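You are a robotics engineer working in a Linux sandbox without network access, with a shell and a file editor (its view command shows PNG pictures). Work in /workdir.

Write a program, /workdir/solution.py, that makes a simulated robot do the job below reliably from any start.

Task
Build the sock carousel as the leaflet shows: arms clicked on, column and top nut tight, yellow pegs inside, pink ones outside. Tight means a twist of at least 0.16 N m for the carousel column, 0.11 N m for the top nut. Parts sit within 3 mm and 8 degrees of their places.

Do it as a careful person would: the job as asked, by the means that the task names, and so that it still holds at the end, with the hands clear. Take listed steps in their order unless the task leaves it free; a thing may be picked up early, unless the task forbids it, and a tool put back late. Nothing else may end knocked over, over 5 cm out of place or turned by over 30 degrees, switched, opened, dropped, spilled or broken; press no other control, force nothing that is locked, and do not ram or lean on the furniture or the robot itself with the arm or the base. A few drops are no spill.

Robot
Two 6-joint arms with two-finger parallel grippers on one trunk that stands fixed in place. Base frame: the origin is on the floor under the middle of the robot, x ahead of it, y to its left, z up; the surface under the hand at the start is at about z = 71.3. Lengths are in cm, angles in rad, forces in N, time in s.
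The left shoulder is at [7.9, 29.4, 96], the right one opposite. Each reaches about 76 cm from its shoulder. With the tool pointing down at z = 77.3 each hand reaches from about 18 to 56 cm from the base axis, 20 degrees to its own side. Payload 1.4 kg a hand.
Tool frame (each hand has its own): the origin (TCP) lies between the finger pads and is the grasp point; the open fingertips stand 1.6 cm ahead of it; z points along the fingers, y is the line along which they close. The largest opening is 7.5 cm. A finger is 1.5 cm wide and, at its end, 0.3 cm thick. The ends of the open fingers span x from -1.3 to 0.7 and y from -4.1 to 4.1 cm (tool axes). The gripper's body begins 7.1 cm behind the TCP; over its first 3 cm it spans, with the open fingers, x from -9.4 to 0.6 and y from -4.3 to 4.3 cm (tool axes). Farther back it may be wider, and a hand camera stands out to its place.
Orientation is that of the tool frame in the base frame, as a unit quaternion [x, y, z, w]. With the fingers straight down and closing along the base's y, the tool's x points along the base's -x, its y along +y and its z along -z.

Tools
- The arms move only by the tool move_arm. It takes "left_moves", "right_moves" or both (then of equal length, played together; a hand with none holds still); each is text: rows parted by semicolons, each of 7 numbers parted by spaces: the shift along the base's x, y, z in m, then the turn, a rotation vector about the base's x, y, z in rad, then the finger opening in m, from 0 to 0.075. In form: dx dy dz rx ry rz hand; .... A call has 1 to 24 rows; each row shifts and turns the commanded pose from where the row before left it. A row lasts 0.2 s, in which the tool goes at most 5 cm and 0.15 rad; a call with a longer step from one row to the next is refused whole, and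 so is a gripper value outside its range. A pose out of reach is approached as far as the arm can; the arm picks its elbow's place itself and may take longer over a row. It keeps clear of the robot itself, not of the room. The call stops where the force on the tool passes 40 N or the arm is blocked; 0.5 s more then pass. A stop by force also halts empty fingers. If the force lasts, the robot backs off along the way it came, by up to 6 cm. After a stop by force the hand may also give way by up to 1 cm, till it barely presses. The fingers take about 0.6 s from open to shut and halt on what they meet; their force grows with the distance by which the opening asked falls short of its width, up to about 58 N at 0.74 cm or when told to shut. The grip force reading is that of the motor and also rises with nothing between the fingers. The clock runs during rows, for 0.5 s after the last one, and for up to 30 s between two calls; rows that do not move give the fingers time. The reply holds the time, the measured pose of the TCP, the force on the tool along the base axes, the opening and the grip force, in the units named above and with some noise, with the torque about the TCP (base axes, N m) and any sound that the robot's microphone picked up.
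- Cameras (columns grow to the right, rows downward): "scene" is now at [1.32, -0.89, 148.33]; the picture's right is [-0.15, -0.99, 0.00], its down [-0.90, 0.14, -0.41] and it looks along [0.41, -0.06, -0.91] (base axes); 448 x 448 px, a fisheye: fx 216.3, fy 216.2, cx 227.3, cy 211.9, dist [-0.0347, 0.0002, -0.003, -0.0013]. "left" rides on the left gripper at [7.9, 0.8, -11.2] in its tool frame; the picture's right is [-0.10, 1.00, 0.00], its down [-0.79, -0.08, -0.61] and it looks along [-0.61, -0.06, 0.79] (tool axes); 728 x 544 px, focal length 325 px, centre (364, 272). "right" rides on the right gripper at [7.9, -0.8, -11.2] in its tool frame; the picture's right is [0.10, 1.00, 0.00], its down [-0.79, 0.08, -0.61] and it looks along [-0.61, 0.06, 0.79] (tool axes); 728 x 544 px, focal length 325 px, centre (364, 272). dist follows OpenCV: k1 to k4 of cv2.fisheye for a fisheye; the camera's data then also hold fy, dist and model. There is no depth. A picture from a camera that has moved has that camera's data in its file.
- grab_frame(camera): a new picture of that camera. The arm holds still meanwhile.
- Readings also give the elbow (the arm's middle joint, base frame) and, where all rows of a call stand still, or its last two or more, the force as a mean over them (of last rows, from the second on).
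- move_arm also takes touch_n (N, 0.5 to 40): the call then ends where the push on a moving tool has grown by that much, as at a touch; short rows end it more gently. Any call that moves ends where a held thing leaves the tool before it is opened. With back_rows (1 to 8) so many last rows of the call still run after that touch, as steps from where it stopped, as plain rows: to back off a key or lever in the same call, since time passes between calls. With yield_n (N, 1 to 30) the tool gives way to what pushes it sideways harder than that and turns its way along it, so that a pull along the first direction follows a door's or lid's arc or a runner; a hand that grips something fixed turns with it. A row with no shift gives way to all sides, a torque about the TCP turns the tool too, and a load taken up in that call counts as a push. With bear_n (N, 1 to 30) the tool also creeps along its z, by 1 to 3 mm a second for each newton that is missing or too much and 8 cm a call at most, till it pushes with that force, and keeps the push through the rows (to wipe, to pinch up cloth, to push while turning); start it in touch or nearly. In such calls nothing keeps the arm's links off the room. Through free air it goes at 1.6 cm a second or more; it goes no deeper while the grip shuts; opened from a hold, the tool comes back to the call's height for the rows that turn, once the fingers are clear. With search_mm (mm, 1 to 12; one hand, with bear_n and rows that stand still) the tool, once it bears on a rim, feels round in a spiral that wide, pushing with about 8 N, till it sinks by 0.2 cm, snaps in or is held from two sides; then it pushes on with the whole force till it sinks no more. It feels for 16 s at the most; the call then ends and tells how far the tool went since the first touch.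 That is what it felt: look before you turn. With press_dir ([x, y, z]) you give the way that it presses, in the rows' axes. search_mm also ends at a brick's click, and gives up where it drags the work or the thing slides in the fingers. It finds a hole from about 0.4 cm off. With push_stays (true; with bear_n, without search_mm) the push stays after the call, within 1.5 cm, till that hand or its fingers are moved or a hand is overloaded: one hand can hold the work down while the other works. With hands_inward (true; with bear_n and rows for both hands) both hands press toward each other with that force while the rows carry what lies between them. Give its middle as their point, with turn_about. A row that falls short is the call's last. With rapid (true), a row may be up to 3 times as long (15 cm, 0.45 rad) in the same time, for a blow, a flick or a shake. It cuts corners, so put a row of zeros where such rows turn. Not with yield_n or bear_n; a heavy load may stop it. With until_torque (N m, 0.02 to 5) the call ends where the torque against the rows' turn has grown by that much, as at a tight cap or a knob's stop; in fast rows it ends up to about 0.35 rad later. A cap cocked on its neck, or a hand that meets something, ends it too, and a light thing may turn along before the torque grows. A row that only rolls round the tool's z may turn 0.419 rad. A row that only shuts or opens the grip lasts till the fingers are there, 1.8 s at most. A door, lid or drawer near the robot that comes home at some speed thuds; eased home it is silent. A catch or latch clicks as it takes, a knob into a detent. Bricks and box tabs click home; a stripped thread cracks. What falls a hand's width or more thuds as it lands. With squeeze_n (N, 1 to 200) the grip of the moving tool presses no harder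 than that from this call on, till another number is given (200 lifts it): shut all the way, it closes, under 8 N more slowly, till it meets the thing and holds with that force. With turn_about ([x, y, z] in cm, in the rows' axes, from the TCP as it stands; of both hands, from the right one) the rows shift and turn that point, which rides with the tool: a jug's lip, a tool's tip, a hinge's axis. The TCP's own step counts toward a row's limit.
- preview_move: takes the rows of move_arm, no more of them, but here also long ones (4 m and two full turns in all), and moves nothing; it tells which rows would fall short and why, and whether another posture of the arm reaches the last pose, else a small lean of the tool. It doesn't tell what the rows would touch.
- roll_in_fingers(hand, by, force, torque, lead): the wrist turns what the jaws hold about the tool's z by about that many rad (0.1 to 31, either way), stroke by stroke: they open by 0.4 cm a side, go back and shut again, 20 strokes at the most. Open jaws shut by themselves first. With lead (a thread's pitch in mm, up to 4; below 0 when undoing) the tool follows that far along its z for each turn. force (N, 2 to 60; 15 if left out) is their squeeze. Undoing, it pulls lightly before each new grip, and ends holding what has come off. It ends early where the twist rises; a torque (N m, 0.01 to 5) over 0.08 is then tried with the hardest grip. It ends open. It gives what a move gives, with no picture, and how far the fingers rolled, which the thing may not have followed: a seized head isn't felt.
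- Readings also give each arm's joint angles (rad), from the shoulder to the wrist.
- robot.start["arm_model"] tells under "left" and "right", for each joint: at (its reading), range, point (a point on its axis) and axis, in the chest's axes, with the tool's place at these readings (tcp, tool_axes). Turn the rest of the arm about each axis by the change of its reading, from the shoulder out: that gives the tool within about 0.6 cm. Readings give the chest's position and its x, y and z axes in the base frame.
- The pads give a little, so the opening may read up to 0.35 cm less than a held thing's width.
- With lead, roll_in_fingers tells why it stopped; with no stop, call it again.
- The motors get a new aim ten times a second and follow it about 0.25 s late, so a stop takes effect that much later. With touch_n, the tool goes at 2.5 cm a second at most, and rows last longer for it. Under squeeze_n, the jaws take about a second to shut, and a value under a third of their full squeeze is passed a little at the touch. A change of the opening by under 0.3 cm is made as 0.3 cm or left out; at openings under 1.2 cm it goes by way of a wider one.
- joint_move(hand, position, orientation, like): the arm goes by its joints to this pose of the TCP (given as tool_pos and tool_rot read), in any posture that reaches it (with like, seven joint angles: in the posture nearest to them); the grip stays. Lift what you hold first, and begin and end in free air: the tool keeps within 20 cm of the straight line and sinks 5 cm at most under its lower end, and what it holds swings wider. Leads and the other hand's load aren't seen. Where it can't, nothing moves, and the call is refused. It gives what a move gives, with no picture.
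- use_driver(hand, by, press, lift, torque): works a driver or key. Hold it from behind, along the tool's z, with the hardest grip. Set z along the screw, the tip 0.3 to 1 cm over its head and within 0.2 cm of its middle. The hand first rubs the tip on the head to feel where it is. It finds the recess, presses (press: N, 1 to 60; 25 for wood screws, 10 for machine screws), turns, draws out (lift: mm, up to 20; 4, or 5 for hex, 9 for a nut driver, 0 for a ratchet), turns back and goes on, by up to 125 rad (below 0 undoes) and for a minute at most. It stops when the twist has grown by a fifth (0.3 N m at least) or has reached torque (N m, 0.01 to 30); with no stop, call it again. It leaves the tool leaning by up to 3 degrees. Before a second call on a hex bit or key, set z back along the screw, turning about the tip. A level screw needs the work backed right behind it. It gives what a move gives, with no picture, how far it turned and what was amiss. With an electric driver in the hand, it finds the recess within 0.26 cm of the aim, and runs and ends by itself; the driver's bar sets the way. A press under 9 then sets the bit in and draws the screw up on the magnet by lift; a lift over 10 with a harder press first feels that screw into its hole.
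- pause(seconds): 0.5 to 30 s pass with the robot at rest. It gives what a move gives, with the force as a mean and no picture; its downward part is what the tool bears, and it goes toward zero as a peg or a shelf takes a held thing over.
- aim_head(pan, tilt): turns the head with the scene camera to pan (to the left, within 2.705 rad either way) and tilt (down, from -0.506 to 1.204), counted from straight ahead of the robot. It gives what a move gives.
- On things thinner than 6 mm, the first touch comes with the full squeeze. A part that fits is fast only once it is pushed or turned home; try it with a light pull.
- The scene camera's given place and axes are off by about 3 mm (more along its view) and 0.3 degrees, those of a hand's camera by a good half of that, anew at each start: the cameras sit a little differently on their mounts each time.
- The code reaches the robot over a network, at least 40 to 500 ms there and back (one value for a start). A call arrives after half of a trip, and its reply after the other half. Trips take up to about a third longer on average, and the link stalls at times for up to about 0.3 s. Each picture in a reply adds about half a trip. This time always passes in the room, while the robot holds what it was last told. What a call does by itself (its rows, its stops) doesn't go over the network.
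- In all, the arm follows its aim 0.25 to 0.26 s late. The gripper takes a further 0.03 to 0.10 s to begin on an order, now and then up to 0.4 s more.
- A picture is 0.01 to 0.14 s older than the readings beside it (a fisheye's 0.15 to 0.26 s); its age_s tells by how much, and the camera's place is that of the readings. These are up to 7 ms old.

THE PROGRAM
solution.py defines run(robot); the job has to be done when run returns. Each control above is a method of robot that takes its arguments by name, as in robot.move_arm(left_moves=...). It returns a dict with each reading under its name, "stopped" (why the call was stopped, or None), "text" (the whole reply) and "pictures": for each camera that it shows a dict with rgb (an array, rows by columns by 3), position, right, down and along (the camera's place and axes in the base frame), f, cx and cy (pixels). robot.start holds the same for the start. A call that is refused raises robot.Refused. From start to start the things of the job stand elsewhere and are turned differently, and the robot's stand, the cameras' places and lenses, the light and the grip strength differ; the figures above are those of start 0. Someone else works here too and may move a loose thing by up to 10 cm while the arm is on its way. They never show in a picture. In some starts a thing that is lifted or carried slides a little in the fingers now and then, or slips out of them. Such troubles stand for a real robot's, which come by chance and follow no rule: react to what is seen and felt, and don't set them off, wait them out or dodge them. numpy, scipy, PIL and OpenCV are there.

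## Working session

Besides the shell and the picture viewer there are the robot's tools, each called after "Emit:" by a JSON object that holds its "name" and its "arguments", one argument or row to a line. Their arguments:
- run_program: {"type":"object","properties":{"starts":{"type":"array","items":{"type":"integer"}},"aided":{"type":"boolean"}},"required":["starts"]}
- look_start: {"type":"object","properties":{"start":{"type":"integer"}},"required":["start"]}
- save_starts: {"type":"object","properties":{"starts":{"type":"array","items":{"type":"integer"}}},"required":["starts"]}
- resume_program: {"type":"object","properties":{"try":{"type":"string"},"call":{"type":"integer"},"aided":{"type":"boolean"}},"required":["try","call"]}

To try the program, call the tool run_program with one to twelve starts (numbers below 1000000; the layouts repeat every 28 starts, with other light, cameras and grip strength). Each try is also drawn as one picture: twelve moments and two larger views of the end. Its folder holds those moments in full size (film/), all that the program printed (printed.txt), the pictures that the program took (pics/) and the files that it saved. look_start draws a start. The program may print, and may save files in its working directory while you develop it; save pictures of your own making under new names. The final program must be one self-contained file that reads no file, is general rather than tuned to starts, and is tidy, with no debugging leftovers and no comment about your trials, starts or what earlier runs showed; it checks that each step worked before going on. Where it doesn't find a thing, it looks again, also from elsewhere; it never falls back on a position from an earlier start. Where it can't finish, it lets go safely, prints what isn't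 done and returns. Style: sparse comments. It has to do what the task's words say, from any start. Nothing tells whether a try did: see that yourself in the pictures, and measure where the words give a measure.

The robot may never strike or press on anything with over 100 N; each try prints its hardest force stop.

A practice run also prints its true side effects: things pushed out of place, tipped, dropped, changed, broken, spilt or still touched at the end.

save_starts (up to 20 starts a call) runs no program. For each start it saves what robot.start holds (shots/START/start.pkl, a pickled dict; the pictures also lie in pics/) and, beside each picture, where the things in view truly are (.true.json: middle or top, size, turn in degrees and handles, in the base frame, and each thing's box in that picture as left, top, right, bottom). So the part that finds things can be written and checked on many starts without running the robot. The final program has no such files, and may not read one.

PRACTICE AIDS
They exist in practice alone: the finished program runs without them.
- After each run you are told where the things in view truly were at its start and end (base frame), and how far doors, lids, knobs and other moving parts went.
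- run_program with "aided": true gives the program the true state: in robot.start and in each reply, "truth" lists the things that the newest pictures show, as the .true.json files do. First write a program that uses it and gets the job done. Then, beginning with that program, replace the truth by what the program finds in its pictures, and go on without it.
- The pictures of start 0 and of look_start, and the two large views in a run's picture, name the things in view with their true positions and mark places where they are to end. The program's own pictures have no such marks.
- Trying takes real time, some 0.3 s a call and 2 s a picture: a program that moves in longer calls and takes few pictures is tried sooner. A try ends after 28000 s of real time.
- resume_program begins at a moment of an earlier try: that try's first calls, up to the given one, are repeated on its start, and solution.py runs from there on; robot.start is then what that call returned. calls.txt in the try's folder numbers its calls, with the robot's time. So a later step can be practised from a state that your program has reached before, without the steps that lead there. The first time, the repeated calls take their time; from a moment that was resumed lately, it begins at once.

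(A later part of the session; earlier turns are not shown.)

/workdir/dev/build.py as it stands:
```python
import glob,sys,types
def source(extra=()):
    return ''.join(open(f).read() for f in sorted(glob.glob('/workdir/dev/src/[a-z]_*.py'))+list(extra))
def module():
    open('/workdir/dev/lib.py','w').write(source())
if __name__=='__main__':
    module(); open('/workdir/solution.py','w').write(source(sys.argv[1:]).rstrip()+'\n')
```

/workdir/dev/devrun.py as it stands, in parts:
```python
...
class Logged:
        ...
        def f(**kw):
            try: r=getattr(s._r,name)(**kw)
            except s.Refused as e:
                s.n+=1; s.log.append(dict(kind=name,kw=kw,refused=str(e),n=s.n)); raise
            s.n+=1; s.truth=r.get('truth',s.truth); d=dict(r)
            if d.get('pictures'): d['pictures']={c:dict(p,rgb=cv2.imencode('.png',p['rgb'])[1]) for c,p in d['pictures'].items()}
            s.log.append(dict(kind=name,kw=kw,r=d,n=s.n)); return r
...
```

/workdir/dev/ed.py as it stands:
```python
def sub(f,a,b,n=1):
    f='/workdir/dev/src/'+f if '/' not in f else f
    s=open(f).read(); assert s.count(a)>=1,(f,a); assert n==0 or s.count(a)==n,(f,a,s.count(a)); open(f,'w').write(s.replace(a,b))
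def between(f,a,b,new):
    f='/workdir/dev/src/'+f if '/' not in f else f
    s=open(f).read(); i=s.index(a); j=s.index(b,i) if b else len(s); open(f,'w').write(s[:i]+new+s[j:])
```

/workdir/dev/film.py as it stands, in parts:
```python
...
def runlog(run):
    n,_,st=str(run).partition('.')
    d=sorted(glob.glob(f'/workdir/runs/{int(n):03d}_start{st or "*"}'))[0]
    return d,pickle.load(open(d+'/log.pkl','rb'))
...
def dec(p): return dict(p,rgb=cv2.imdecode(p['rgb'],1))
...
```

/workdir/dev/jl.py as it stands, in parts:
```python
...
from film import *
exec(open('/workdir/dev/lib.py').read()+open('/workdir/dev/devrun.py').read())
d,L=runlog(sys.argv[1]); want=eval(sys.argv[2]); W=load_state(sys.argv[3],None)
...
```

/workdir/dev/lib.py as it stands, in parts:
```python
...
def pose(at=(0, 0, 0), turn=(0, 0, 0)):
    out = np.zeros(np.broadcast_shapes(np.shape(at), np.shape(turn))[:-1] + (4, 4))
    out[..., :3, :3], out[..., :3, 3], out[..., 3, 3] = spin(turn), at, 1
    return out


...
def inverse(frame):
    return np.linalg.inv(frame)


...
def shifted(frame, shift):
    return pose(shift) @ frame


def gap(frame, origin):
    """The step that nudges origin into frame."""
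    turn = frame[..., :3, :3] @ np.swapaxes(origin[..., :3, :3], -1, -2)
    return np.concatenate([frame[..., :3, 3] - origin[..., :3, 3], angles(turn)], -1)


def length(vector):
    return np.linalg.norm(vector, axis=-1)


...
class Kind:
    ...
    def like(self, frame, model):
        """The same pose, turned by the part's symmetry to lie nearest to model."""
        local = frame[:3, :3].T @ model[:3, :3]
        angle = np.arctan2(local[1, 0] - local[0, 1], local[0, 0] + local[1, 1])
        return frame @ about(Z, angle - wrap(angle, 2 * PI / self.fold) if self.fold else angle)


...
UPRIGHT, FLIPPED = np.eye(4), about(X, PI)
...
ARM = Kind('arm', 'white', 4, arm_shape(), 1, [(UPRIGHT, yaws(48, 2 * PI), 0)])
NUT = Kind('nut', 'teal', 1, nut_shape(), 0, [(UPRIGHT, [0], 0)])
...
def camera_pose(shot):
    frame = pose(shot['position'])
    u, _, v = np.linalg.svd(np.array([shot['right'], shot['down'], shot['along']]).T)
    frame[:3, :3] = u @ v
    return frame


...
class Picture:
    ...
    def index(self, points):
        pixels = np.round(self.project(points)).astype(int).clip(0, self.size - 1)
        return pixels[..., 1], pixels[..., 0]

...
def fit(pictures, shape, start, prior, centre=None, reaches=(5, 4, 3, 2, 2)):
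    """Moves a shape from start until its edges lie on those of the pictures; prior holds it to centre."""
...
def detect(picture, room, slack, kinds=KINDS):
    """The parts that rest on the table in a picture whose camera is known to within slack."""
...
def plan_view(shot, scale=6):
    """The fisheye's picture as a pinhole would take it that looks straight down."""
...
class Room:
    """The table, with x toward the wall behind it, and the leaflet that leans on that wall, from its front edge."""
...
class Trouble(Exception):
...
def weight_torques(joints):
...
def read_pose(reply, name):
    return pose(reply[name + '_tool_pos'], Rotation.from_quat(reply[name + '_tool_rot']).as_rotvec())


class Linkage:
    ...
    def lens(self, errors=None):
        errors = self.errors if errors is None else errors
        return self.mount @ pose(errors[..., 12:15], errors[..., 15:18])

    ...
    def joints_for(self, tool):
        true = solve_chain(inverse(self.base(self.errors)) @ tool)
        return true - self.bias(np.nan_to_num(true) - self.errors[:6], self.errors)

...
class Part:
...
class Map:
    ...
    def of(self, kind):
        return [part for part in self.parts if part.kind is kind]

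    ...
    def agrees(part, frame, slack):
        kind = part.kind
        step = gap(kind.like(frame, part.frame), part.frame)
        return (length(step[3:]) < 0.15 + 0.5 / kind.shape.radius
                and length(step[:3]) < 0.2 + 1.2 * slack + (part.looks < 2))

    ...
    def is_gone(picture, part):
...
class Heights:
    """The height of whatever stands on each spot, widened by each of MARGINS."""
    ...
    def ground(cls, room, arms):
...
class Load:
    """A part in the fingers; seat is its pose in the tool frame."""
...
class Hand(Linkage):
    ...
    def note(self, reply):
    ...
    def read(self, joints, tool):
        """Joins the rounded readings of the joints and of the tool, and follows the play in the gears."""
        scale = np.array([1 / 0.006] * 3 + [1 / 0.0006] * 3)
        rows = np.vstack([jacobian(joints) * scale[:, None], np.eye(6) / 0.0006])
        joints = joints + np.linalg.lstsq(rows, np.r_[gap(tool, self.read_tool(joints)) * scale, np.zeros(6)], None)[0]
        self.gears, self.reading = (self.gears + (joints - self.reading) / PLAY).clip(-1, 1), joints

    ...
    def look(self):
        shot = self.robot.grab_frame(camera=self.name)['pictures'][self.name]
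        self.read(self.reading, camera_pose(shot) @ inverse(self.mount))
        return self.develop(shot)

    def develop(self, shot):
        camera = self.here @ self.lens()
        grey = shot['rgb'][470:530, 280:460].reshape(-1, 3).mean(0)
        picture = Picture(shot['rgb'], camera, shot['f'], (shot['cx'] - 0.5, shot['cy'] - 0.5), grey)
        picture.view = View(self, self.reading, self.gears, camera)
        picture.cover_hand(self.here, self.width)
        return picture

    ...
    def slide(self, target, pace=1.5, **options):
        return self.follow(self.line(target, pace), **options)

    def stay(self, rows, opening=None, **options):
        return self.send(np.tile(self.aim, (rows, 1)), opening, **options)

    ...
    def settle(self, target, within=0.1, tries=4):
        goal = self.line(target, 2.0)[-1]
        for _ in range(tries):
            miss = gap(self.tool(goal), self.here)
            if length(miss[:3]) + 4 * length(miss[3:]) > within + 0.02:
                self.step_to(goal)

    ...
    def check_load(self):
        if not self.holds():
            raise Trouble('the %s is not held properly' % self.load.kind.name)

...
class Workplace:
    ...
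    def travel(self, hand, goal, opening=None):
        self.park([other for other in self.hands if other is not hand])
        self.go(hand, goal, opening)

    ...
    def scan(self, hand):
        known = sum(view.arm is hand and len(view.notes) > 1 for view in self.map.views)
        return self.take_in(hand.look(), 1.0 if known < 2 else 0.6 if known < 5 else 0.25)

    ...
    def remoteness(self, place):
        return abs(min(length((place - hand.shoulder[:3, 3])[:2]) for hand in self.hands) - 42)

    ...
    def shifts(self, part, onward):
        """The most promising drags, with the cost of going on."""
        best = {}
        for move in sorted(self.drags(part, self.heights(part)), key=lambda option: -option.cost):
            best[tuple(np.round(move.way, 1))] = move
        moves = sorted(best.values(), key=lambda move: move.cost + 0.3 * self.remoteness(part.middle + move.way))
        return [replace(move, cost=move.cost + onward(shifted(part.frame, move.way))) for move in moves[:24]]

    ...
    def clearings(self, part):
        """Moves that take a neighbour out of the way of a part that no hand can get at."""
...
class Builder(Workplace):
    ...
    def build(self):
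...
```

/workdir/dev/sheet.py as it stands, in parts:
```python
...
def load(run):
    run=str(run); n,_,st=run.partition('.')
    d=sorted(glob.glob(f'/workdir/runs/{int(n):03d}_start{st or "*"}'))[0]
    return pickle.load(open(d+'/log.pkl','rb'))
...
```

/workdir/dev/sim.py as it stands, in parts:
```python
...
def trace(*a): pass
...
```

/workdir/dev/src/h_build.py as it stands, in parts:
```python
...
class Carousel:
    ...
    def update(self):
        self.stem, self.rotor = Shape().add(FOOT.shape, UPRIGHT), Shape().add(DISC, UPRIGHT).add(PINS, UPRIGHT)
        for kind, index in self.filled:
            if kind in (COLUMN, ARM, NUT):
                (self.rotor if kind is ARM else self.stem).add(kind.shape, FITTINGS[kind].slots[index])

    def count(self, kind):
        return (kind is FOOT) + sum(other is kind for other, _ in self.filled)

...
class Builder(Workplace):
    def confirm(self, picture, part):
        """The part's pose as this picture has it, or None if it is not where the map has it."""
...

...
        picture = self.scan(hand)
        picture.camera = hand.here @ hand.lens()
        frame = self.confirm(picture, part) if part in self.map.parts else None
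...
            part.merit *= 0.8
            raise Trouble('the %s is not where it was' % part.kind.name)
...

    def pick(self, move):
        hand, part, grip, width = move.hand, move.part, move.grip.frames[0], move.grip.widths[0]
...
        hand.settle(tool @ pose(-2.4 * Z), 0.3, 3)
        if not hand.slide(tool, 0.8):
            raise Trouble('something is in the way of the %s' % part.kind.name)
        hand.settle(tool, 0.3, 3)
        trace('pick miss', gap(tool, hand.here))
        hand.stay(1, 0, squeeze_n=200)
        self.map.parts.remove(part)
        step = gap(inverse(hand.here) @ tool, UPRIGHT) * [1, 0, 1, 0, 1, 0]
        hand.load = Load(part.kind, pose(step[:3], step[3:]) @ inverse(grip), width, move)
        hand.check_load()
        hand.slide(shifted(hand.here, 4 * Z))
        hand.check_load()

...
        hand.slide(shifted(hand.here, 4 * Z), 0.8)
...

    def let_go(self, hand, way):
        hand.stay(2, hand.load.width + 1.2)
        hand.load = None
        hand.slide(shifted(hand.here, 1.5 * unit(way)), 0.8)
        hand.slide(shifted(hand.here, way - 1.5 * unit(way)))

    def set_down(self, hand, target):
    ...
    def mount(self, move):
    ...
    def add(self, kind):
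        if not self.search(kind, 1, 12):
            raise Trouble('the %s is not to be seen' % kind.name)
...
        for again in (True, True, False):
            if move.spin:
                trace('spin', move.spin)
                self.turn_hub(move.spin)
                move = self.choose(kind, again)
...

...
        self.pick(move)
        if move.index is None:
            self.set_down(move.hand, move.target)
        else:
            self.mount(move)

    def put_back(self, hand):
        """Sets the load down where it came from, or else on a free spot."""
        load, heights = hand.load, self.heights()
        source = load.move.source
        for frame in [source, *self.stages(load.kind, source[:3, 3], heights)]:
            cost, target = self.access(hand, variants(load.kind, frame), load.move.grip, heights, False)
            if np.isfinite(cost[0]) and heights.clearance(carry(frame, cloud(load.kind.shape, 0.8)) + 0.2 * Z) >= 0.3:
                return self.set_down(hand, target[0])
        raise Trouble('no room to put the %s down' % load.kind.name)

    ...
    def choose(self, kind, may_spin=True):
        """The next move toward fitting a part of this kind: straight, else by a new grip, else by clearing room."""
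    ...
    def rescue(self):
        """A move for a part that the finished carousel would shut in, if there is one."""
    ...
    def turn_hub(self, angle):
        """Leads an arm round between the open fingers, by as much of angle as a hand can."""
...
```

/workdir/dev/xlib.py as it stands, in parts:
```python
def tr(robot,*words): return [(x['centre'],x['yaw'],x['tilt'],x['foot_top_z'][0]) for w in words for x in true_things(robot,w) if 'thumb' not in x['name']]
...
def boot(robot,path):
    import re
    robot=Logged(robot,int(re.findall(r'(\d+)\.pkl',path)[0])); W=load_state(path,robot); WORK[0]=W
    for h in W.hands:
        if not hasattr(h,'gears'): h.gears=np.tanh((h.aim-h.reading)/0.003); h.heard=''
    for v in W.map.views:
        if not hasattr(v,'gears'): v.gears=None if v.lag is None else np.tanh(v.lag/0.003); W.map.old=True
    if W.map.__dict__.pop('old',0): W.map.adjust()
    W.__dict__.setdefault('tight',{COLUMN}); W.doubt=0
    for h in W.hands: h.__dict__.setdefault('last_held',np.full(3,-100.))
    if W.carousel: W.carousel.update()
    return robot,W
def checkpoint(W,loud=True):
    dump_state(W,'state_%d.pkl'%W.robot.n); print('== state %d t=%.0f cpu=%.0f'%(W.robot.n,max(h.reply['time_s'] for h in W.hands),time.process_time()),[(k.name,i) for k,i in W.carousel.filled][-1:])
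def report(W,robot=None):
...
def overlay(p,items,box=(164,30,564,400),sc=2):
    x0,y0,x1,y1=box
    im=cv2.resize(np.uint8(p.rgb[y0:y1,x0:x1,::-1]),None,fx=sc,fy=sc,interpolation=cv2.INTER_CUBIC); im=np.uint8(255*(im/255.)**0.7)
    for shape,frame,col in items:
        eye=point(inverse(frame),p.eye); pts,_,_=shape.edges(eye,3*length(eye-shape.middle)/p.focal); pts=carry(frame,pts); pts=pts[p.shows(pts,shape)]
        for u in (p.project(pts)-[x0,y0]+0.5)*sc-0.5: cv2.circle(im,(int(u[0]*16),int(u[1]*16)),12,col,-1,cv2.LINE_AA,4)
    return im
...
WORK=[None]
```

```bash
cd /workdir; python3 - <<'E'
import sys; sys.path.insert(0,'dev')
from ed import *
between('h_build.py',"    def pick(self, move):","    def let_go(",'''    def approach(self, move, way, opening):
        """Comes to within way of a grip and looks at the part again; gives the tool's pose for the grip."""
        hand, part, planned = move.hand, move.part, move.part.frame
        tool = move.source @ move.grip.frames[0]
        self.travel(hand, hand.joints_for(shifted(tool, way)), opening)
        picture = self.scan(hand)
        picture.camera = hand.here @ hand.lens()
        frame = self.confirm(picture, part) if part in self.map.parts else None
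        if frame is None or not self.map.agrees(part, planned, 0.4):
            part.merit *= 0.8
            raise Trouble('the %s is not where it was' % part.kind.name)
        return part.kind.like(frame, planned) @ inverse(planned) @ tool

    def pick(self, move):
        hand, part, grip, width = move.hand, move.part, move.grip.frames[0], move.grip.widths[0]
        tool = self.approach(move, -6 * (move.source @ grip)[:3, 2], width + 1.9)
        hand.settle(tool @ pose(-2.4 * Z), 0.3, 3)
        if not hand.slide(tool, 0.8):
            raise Trouble('something is in the way of the %s' % part.kind.name)
        hand.settle(tool, 0.3, 3)
        trace('pick miss', gap(tool, hand.here))
        hand.stay(1, 0, squeeze_n=200)
        self.map.parts.remove(part)
        step = gap(inverse(hand.here) @ tool, UPRIGHT) * [1, 0, 1, 0, 1, 0]
        hand.load = Load(part.kind, pose(step[:3], step[3:]) @ inverse(grip), width, move)
        hand.check_load()
        hand.slide(shifted(hand.here, 4 * Z))
        hand.check_load()

    def drag(self, move):
        hand, part = move.hand, move.part
        tool = self.approach(move, 4 * Z, 0.0)
        hand.settle(shifted(tool, 1.3 * Z), 0.25, 3)
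        hand.slide(tool, 0.4, push=2)
        start = hand.here
        trace('drag from', gap(start, tool), hand.force, tr(hand.robot, part.kind.name))
        hand.slide(shifted(tool, move.way), 0.6, push=2.5)
        frame = shifted(part.frame, (hand.here - start)[:3, 3] * (X + Y))
        trace('drag to', gap(hand.here, shifted(tool, move.way)), hand.force, move.way)
        hand.slide(shifted(hand.here, 4 * Z), 0.8)
        self.map.parts[self.map.parts.index(part)] = Part(part.kind, frame, 0.55, rest=frame)
        self.scan(hand)
        trace('dragged', frame[:3, 3], tr(hand.robot, part.kind.name))

''')
between('h_build.py',"        move = self.choose(kind)\n","    def put_back(",'''        move = (not self.carousel.count(ARM) and self.rescue()) or self.choose(kind)
        for again in (True, True, False):
            if move.spin:
                trace('spin', move.spin)
                self.turn_hub(move.spin)
                move = self.choose(kind, again)
        self.carry_out(move)

    def carry_out(self, move):
        trace('move', move.part.kind.name, move.cost, move.hand.name, move.grip.leans, move.grip.costs, move.grip.widths, move.index, move.part.middle)
        if not move.grip.widths[0]:
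            return self.drag(move)
        self.pick(move)
        if move.index is None:
            self.set_down(move.hand, move.target)
        else:
            self.mount(move)

''')
sub('/workdir/dev/devrun.py',"    if W.carousel: W.carousel.update()","""    if W.carousel: W.carousel.update()
    if hasattr(W.room,'frame'):
        L=pickle.load(open(path.rsplit('/',1)[0]+'/log.pkl','rb')); p=[e['r']['pictures']['scene'] for e in L['log'] if e['kw'].get('camera')=='scene'][0]
        W.room=W.map.room=Room(plan_view(dict(p,rgb=cv2.imdecode(p['rgb'],1)))); W.ground=Heights.ground(W.room,W.hands)""")
E
cat > /tmp/x.py <<'E'
def test(W,kind):
    part=max(W.map.of(kind),key=lambda p:W.remoteness(p.middle))
    for k in range(2):
        ms=W.shifts(part,lambda f:W.remoteness(f[:3,3])*0.3)
        if not ms:
            ms=W.clearings(part)
        m=min(ms,key=lambda m:m.cost); print(np.degrees(m.hand.joints_for(m.source@m.grip.frames[0])))
        W.carry_out(m); part=min(W.map.of(kind),key=lambda p:length(p.middle-part.middle))
E
dev/go 38.16 41 "test(W,NUT)"
```

```text
runs/038_start16Traceback (most recent call last):
  File "<stdin>", line 67, in <module>
  File "/workdir/dev/ed.py", line 3, in sub
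    s=open(f).read(); assert s.count(a)>=1,(f,a); assert n==0 or s.count(a)==n,(f,a,s.count(a)); open(f,'w').write(s.replace(a,b))
                             ^^^^^^^^^^^^^
AssertionError: ('/workdir/dev/devrun.py', '    if W.carousel: W.carousel.update()')
```

Emit:
{"name": "resume_program", "arguments": {
  "try": "038_start16",
  "call": 41,
  "aided": true
}}

```text
start 16: the program ran to its end; ended at 95 s after 0 calls; force stops 0; side effects: none; picture: runs/040_start16/film.png
truly, at the start (base frame, cm): weighted carousel foot middle [34.1, 19.3, 75.8], turned -40.0 degrees; carousel hub middle [66.0, -17.7, 75.1], turned 162.0 degrees; carousel arm middle [29.0, -6.2, 74.5], turned 125.0 degrees; carousel arm middle [43.3, -3.0, 74.5], turned 165.0 degrees; carousel arm middle [60.2, 0.8, 74.5], turned 26.0 degrees; carousel arm middle [44.0, 5.2, 74.5], turned -51.0 degrees; yellow sock peg middle [59.9, -13.6, 76.6], turned 132.0 degrees; yellow sock peg middle [39.7, -8.8, 76.6], turned -60.0 degrees; yellow sock peg middle [49.9, 10.7, 76.6], turned -27.0 degrees; yellow sock peg middle [53.5, 13.4, 76.6], turned -44.0 degrees; pink sock peg middle [35.6, -3.6, 76.6], turned 68.0 degrees; pink sock peg middle [35.0, 3.2, 76.6], turned 143.0 degrees; pink sock peg middle [66.0, -1.0, 76.6], turned 70.0 degrees; pink sock peg middle [44.2, 14.8, 76.6], turned -118.0 degrees; carousel column middle [23.0, 6.6, 75.6], turned 139.0 degrees; top nut middle [73.9, -7.9, 75.0], turned -27.0 degrees
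truly, at the end (base frame, cm): weighted carousel foot middle [34.1, 19.3, 75.8], turned -40.0 degrees; carousel hub middle [66.0, -17.7, 75.1], turned 162.0 degrees; carousel arm middle [29.0, -6.2, 74.5], turned 125.0 degrees; carousel arm middle [43.3, -3.0, 74.5], turned 165.0 degrees; carousel arm middle [60.2, 0.8, 74.5], turned 26.0 degrees; carousel arm middle [44.0, 5.2, 74.5], turned -51.0 degrees; yellow sock peg middle [59.9, -13.6, 76.6], turned 132.0 degrees; yellow sock peg middle [39.7, -8.8, 76.6], turned -60.0 degrees; yellow sock peg middle [49.9, 10.7, 76.6], turned -27.0 degrees; yellow sock peg middle [53.5, 13.4, 76.6], turned -44.0 degrees; pink sock peg middle [35.6, -3.6, 76.6], turned 68.0 degrees; pink sock peg middle [35.0, 3.2, 76.6], turned 143.0 degrees; pink sock peg middle [44.2, 14.8, 76.6], turned -118.0 degrees; carousel column middle [23.0, 6.6, 75.6], turned 139.0 degrees; top nut middle [73.9, -7.9, 75.0], turned -27.0 degrees; peg block middle [50.9, -12.0, 75.2], turned -45.0 degrees
Traceback (most recent call last):
  File "solution.py", line 2272, in run
    test(W,NUT)
    ~~~~^^^^^^^
  File "solution.py", line 2264, in test
    ms=W.shifts(part,lambda f:W.remoteness(f[:3,3])*0.3)
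  File "solution.py", line 1609, in shifts
    for move in sorted(self.drags(part, self.heights(part)), key=lambda option: -option.cost):
                ~~~~~~^^^^^^^^^^^^^^^^^^^^^^^^^^^^^^^^^^^^^^^^^^^^^^^^^^^^^^^^^^^^^^^^^^^^^^^
  File "solution.py", line 1595, in drags
    free = (heights.clearance(swept) >= np.minimum(0.1 * np.arange(1, 13), 0.6)) & self.room.holds(swept, 0).all(-1)
                                                                                   ~~~~~~~~~~~~~~~^^^^^^^^^^
  File "solution.py", line 627, in holds
    top, sheet = ((points - frame[:3, 3]) @ frame[:3, :2] for frame in (self.table, self.leaflet))
                                                                        ^^^^^^^^^^
AttributeError: 'Room' object has no attribute 'table'
```

```bash
cd /workdir; grep -c "def carry_out" dev/src/h_build.py; python3 - <<'E'
import sys; sys.path.insert(0,'dev')
from ed import *
if 'hasattr(W.room' not in open('/workdir/dev/xlib.py').read():
  sub('/workdir/dev/xlib.py',"    if W.carousel: W.carousel.update()","""    if W.carousel: W.carousel.update()
    if hasattr(W.room,'frame'):
        L=pickle.load(open(path.rsplit('/',1)[0]+'/log.pkl','rb')); p=[e['r']['pictures']['scene'] for e in L['log'] if e['kw'].get('camera')=='scene'][0]
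        W.room=W.map.room=Room(plan_view(dict(p,rgb=cv2.imdecode(p['rgb'],1)))); W.ground=Heights.ground(W.room,W.hands)""")
E
dev/go 38.16 41 "test(W,NUT)"
```

```text
1
runs/038_start16
```

Emit:
{"name": "resume_program", "arguments": {
  "try": "038_start16",
  "call": 41,
  "aided": true
}}

```text
start 16: the program ran to its end; ended at 101 s after 2 calls; force stops 0; side effects: none; picture: runs/041_start16/film.png
truly, at the start (base frame, cm): weighted carousel foot middle [34.1, 19.3, 75.8], turned -40.0 degrees; carousel hub middle [66.0, -17.7, 75.1], turned 162.0 degrees; carousel arm middle [29.0, -6.2, 74.5], turned 125.0 degrees; carousel arm middle [43.3, -3.0, 74.5], turned 165.0 degrees; carousel arm middle [60.2, 0.8, 74.5], turned 26.0 degrees; carousel arm middle [44.0, 5.2, 74.5], turned -51.0 degrees; yellow sock peg middle [59.9, -13.6, 76.6], turned 132.0 degrees; yellow sock peg middle [39.7, -8.8, 76.6], turned -60.0 degrees; yellow sock peg middle [49.9, 10.7, 76.6], turned -27.0 degrees; yellow sock peg middle [53.5, 13.4, 76.6], turned -44.0 degrees; pink sock peg middle [35.6, -3.6, 76.6], turned 68.0 degrees; pink sock peg middle [35.0, 3.2, 76.6], turned 143.0 degrees; pink sock peg middle [66.0, -1.0, 76.6], turned 70.0 degrees; pink sock peg middle [44.2, 14.8, 76.6], turned -118.0 degrees; carousel column middle [23.0, 6.6, 75.6], turned 139.0 degrees; top nut middle [73.9, -7.9, 75.0], turned -27.0 degrees
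truly, at the end (base frame, cm): weighted carousel foot middle [34.1, 19.3, 75.8], turned -40.0 degrees; carousel hub middle [66.0, -17.7, 75.1], turned 162.0 degrees; carousel arm middle [29.0, -6.2, 74.5], turned 125.0 degrees; carousel arm middle [43.3, -3.0, 74.5], turned 165.0 degrees; carousel arm middle [60.2, 0.8, 74.5], turned 26.0 degrees; carousel arm middle [44.0, 5.2, 74.5], turned -51.0 degrees; carousel column middle [23.0, 6.6, 75.6], turned 139.0 degrees; top nut middle [73.9, -7.9, 75.0], turned -27.0 degrees; peg block middle [50.9, -12.0, 75.2], turned -45.0 degrees; winch leaflet middle [21.8, 67.1, 88.7], turned -45.0 degrees; thumb nut middle [18.7, 44.9, 74.7], turned 135.0 degrees; spacer sleeve middle [23.3, 49.5, 76.3], turned -45.0 degrees; winch plate middle [10.3, 55.5, 77.9], turned -45.0 degrees; winch bridge middle [1.1, 46.3, 74.4], turned -45.0 degrees; spacer sleeve middle [27.2, 45.6, 76.3], turned -45.0 degrees; thumb nut middle [22.8, 40.8, 74.7], turned 135.0 degrees
[ 19.29  80.85  41.73   9.72  -7.52 -93.5 ]
[41] move nut 12.53 right [0.91] [0.41] [0.] None [74.3  -7.65 75.  ]
Traceback (most recent call last):
  File "solution.py", line 2275, in run
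    test(W,NUT)
    ~~~~^^^^^^^
  File "solution.py", line 2271, in test
    W.carry_out(m); part=min(W.map.of(kind),key=lambda p:length(p.middle-part.middle))
    ~~~~~~~~~~~^^^
  File "solution.py", line 2037, in carry_out
    return self.drag(move)
           ~~~~~~~~~^^^^^^
  File "solution.py", line 1847, in drag
    tool = self.approach(move, 4 * Z, 0.0)
  File "solution.py", line 1826, in approach
    raise Trouble('the %s is not where it was' % part.kind.name)
<run_path>.Trouble: the nut is not where it was
```

```bash
cd /workdir; python3 dev/film.py 41 "[-1]" 1 1.5 "(0,0,728,544)"; python3 dev/brief.py 41 "range(100)" nut
```

```text
[43]
42 r move 17 [37.83  6.51 -6.18] o0.0  pos [72.78 -8.74 79.37] w 0.0 g 39.2 F [-8.3 -3.1  1.1] Tz 0.05   (array([73.9, -7.9, 75. ]), -27.0, 0)
43 look
```

View /workdir/dev/a.png

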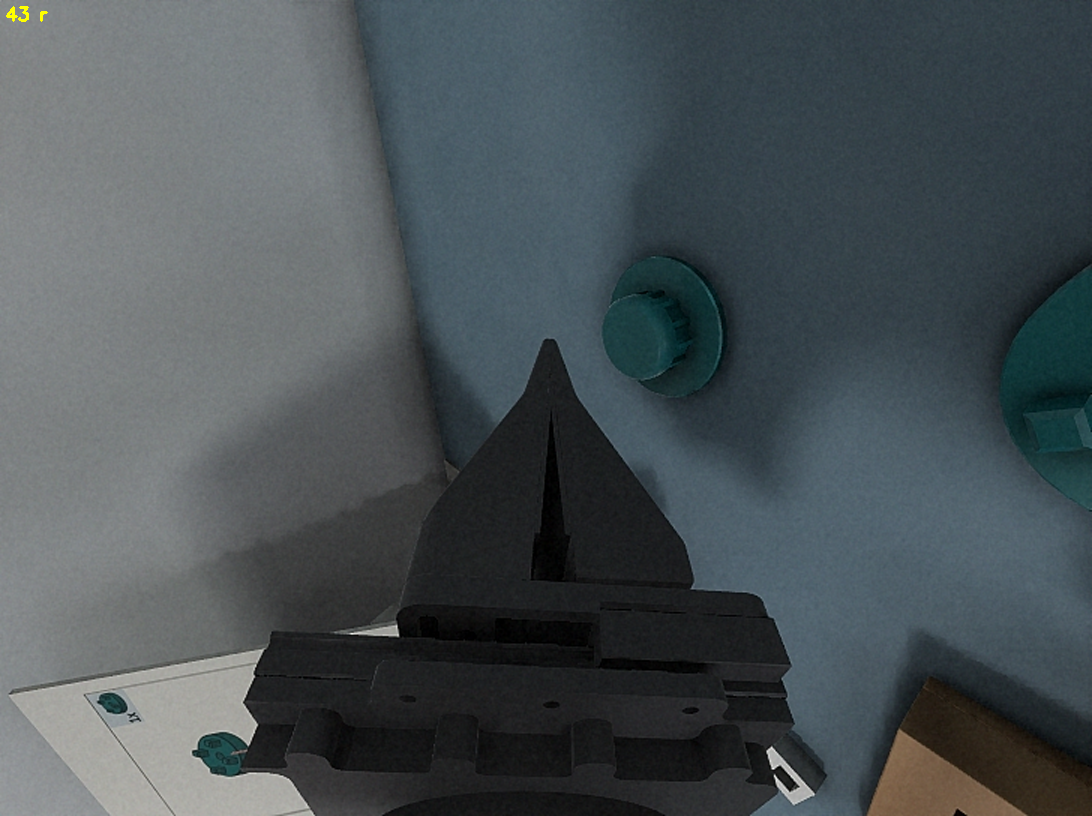

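```bash
cd /workdir; cat > dev/replay.py <<'E'
"""from replay import *; W=replay('41', 'state path'): a robot that gives back the logged replies in their order"""
import sys,glob,os; sys.path.insert(0,'/workdir/dev')
import build
exec(build.source(['/workdir/dev/devrun.py','/workdir/dev/xlib.py','/tmp/x.py']))
from film import runlog,shots,dec
class End(Exception): pass
class Fake:
    class Refused(Exception): pass
    def __init__(s,L,first=0): s.start=L['start']; s.L=[e for e in L['log'] if e['n']>first]; s.k=0
    def __getattr__(s,name):
        def f(**kw):
            if s.k>=len(s.L): raise End()
            e=s.L[s.k]; s.k+=1
            if e['kind']!=name: raise End('call %d: %s, logged %s'%(e['n'],name,e['kind']))
            if 'r' not in e: raise s.Refused(e['refused'])
            return undo(e)
        return f
def undo(e):
    r=dict(e['r'])
    if r.get('pictures'): r['pictures']={c:dec(p) for c,p in r['pictures'].items()}
    return r
def replay(run,path=None):
    d,L=runlog(run); os.makedirs('/tmp/rep',exist_ok=True); os.chdir('/tmp/rep')
    if path is None: W=WORK[0]=Builder(Logged(Fake(L))); return W
    if isinstance(path,int): path=d+'/state_%d.pkl'%path
    import re; return boot(Fake(L,int(re.findall(r'(\d+)\.pkl',path)[0])),path)[1]
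def at(run,path,call):
    """the state at path, with the hands as they were at call, and that call's picture"""
    W=replay(run,path); d,L=runlog(run); pic=None
    for e in L['log']:
        if W.robot.n<e['n']<=call and 'r' in e:
            r=undo(e)
            if e['kind']!='grab_frame':
                for h in W.hands: h.note(r)
            elif e['n']==call:
                c=e['kw']['camera']; h=W.hands[c=='right']; shot=r['pictures'][c]; W.robot.truth=r.get('truth')
                if c=='scene': return W,None,plan_view(shot)
                h.read(h.reading,camera_pose(shot)@inverse(h.mount)); return W,h,h.develop(shot)
def tile(ims,nc,name='/workdir/dev/a.png'):
    ims=list(ims)
    while len(ims)%nc: ims.append(0*ims[0])
    cv2.imwrite(name,np.vstack([np.hstack(ims[i:i+nc]) for i in range(0,len(ims),nc)]))
def masks(p):
    im=np.uint8(p.rgb[...,::-1]*0.5)
    for k,c in dict(table=(120,60,0),teal=(200,200,0),pink=(180,100,255),yellow=(0,220,220),wood=(30,90,160),white=(255,255,255)).items(): im[p.masks[k]]=c
    im[~p.free]//=3; return im
E
cat > /tmp/t.py <<'E'
import sys; sys.path.insert(0,'/workdir/dev')
from replay import *
W,h,p=at('41','/workdir/runs/038_start16/state_41.pkl',43)
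nut=W.map.of(NUT)[0]; print(nut.middle,nut.merit,nut.looks, W.map.is_gone(p,nut))
for s in detect(p,W.room,0.25): print(s.kind.name,s.frame[:3,3],s.score,s.seen,s.fit.met)
print(W.confirm(p,nut))
tile([masks(p),overlay(p,[(NUT.shape,nut.frame,(0,0,255))],(0,0,728,544),1)],2)
E
python3 /tmp/t.py
```

```text
[74.3  -7.65 75.  ] 0.853843439255934 5 False
nut [73.53 -6.79 74.  ] 0.8593644162852677 0.9999998365479181 0.7312313471950683
[41] confirm nut 0.35 108.00 0.67 [ 0.1  -0.06  0.    0.   -0.   -0.01]
None
```

View /workdir/dev/a.png

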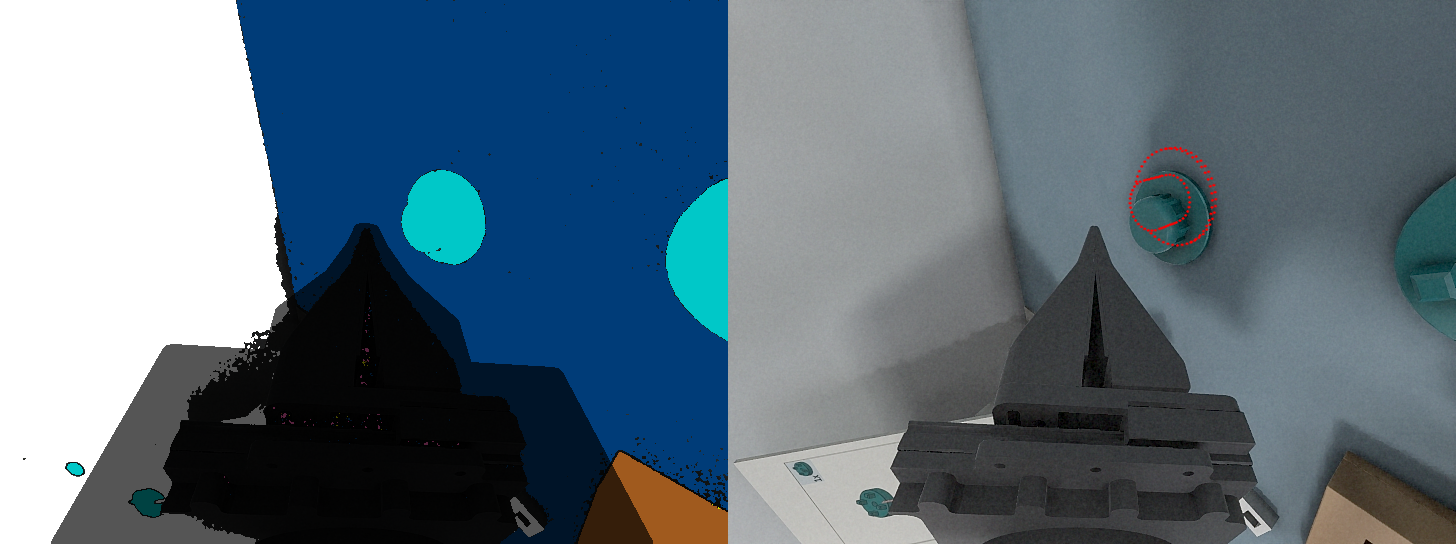

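```bash
cd /workdir; cat > /tmp/t.py <<'E'
import sys; sys.path.insert(0,'/workdir/dev')
from replay import *
np.set_printoptions(precision=3)
d,L=runlog('41'); r=L['log'][0]['r']; p=L['log'][1]['r']['pictures']['right']
W,h,pic=at('41','/workdir/runs/038_start16/state_41.pkl',43)
print(gap(camera_pose(p)@inverse(h.mount),read_pose(r,'right')),p.get('age_s'))
print(h.errors[:6],h.errors[6:12],h.errors[12:18],h.errors[18:24],h.errors[24:],h.gears,weight_torques(h.reading),sep='\n')
for v in W.map.views:
    if v.arm is h: print(np.degrees(v.joints).round(),weight_torques(v.joints).round(2)[3:],len(v.notes))
print(np.degrees(h.reading).round())
E
python3 /tmp/t.py; cat dev/calfit.py | head -70
```

```text
[ 0.066  0.027  0.134  0.002 -0.     0.   ] 0.03
[-0.    -0.02   0.005 -0.075 -0.02  -0.05 ]
[-1.3    0.017 -0.029 -0.004 -0.008 -0.   ]
[-0.02  -0.17   0.462 -0.005  0.001  0.001]
[ 0.     0.002  0.     0.004 -0.006 -0.   ]
[-0.002 -0.001 -0.    -0.    -0.001 -0.001]
[ 0.998  0.642 -1.    -1.     0.904  0.995]
[ 0.    13.601  5.965  1.272 -0.017  0.091]
[ 25.  49.  59.  82. -18.  41.] [-0.36  0.3  -0.01] 8
[ 69.  13. 113.  50.  44.  99.] [ 0.13 -0.43 -0.02] 12
[ 37.   4. 157. -30.  -6.  88.] [ 1.29  0.14 -0.09] 6
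[  8.  32. 105.  -9. -18. -20.] [1.27 0.12 0.01] 3
[30. 57. 55. 32. -8. -4.] [ 0.92  0.07 -0.01] 5
[ 46.  68.  40.  74.  47. -40.] [-0.13 -0.6   0.07] 8
[ 63.   5. 105.  66.  10. -42.] [ 0.01 -0.21  0.02] 10
[   8.   10.  133.   25.  -53. -101.] [0.32 0.52 0.04] 6
[ 19.  76.  43.  14.  -7. -93.]
import sys; sys.path.insert(0,'/workdir/dev')
from ba0 import *
from kin import Kin
from scipy.optimize import least_squares
ID=[0,1,3,4,5,6]
def grav(K,q):
    p,R,P,A=K.fk(q,True)
    coms=[((P[1]+P[3])/2,1.3,1),((P[3]+P[4])/2,0.9,3),((P[4]+P[5])/2,0.4,4),(P[6],0.4,5),((P[6]*0.6+p*0.4),0.7,6)]
    tau=np.zeros(7)
    for c,m,last in coms:
        for j in range(last+1): tau[j]+=A[j]@np.cross((c-P[j])/100,[0,0,-9.81*m])
    return tau[ID]
def lg(M): return np.r_[M[:3,3],Rot.from_matrix(M[:3,:3]).as_rotvec()]
def data(run,h):
    V,am=pickle.load(open(f'dev/pnp{run}.pkl','rb'))
    K=Kin(am[h],np.array([0,0,96.])); out=[]
    for v in V:
        if v['h']!=h or v['good']<0.6 or v['n']<150: continue
        st=v['state']; q=np.array(st[h+'_joint angles']); p,R,P,A=K.fk(q,True)
        Tt=T(R,p); E=v['C']@np.linalg.inv(v['C0'])
        e=np.r_[ap(E,p[None])[0]-p,Rot.from_matrix(E[:3,:3]).as_rotvec()]
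        J=np.vstack([np.cross(A,p-P).T,A.T])[:,ID]
        Rc=v['C'][:3,:3]; r=p-v['C'][:3,3]; sk=np.array([[0,-r[2],r[1]],[r[2],0,-r[0]],[-r[1],r[0],0]])
        B=np.block([[Rc,-sk@Rc],[np.zeros((3,3)),Rc]])
        cov=B@np.linalg.inv(v['H'])@B.T*1.0
        out.append(dict(q=q,p=p,R=R,e=e,J=J,g=grav(K,q),cov=cov,lag=(v['qc']-q)[ID],K=K,P=P,A=A))
    return out
def basis(d,terms):
    cols=[];names=[];sig=[]
    p,R,J,q=d['p'],d['R'],d['J'],d['q'][ID]
    def add(n,c,s): cols.append(c);names.append(n);sig.append(s)
    for j in range(6): add('d%d'%j,J[:,j],0.05)
    if 'base' in terms:
        for k in range(3): add('bt%d'%k,np.r_[np.eye(3)[k],0,0,0],1.0)
        for k in range(2): add('br%d'%k,np.r_[np.cross(np.eye(3)[k],p-d['P'][0]),np.eye(3)[k]],0.03)
    for k in range(3): add('tt%d'%k,np.r_[R[:,k],0,0,0],0.3 if 'tool' not in terms else 1)
    for k in range(3): add('tr%d'%k,np.r_[0,0,0,R[:,k]],0.004 if 'tool' not in terms else 0.05)
    if 'grav' in terms:
        for j in (1,2,3,4,5): add('g%d'%j,J[:,j]*d['g'][j],0.02)
    if 'lag' in terms:
        for j in range(6): add('l%d'%j,J[:,j]*np.tanh(d['lag'][j]/0.003),0.01)
    if 'gsign' in terms:
        for j in (3,4,5): add('s%d'%j,J[:,j]*np.tanh(d['g'][j]/0.02),0.01)
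    if 'scale' in terms:
        for j in range(6): add('k%d'%j,J[:,j]*(q[j]-[0.3,0.6,1.4,0.8,1.57,0][j]),0.03)
    if 'dh' in terms:
        for j in (1,3,4,5):
            a=d['A'][j]; u=unit(np.cross(a,(d['P'][j+1+(j==1)]-d['P'][j]) if j<5 else d['A'][6])); w=np.cross(a,u)
            for nm,x in(('u',u),('w',w)):
                add('r%s%d'%(nm,j),np.r_[np.cross(x,p-d['P'][j]),x],0.01); add('t%s%d'%(nm,j),np.r_[x,0,0,0],0.3)
    return np.array(cols).T,names,np.array(sig)
if __name__=='__main__':
 for run in ('7.1','7.10','7.17'):
  for h in('left','right'):
    D=data(run,h); print(run,h,len(D),'raw',np.mean([d['e'] for d in D],0)*[1,1,1,57,57,57],np.std([d['e'] for d in D],0)*[1,1,1,57,57,57])
    for terms in ((),('tool',),('base',),('tool','base'),('tool','base','grav'),('tool','base','grav','lag'),('tool','base','grav','lag','gsign'),('tool','base','grav','lag','scale'),('tool','base','grav','lag','dh')):
        Bs=[basis(d,terms) for d in D]; sig=Bs[0][2]; w=np.ones(len(D))
        for it in range(4):
            H=np.diag(1/sig**2); g=0
            for d,(B,_,_),ww in zip(D,Bs,w):
                Wm=ww*np.linalg.inv(d['cov']+np.diag([0.05**2]*3+[0.002**2]*3)); H=H+B.T@Wm@B; g=g+B.T@Wm@d['e']
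            x=np.linalg.solve(H,g); r=np.array([d['e']-B@x for d,(B,_,_) in zip(D,Bs)])
            m=np.linalg.norm(r*[1,1,1,25,25,25],axis=1); w=1/(1+(m/(2*np.median(m)))**4)
        print('  ',terms,1.48*np.median(np.abs(r),0)*[1,1,1,57,57,57])
        if terms in(('tool','base','grav','lag'),): print('      ',{n:round(float(v),3) for n,v in zip(Bs[0][1],x)})
```

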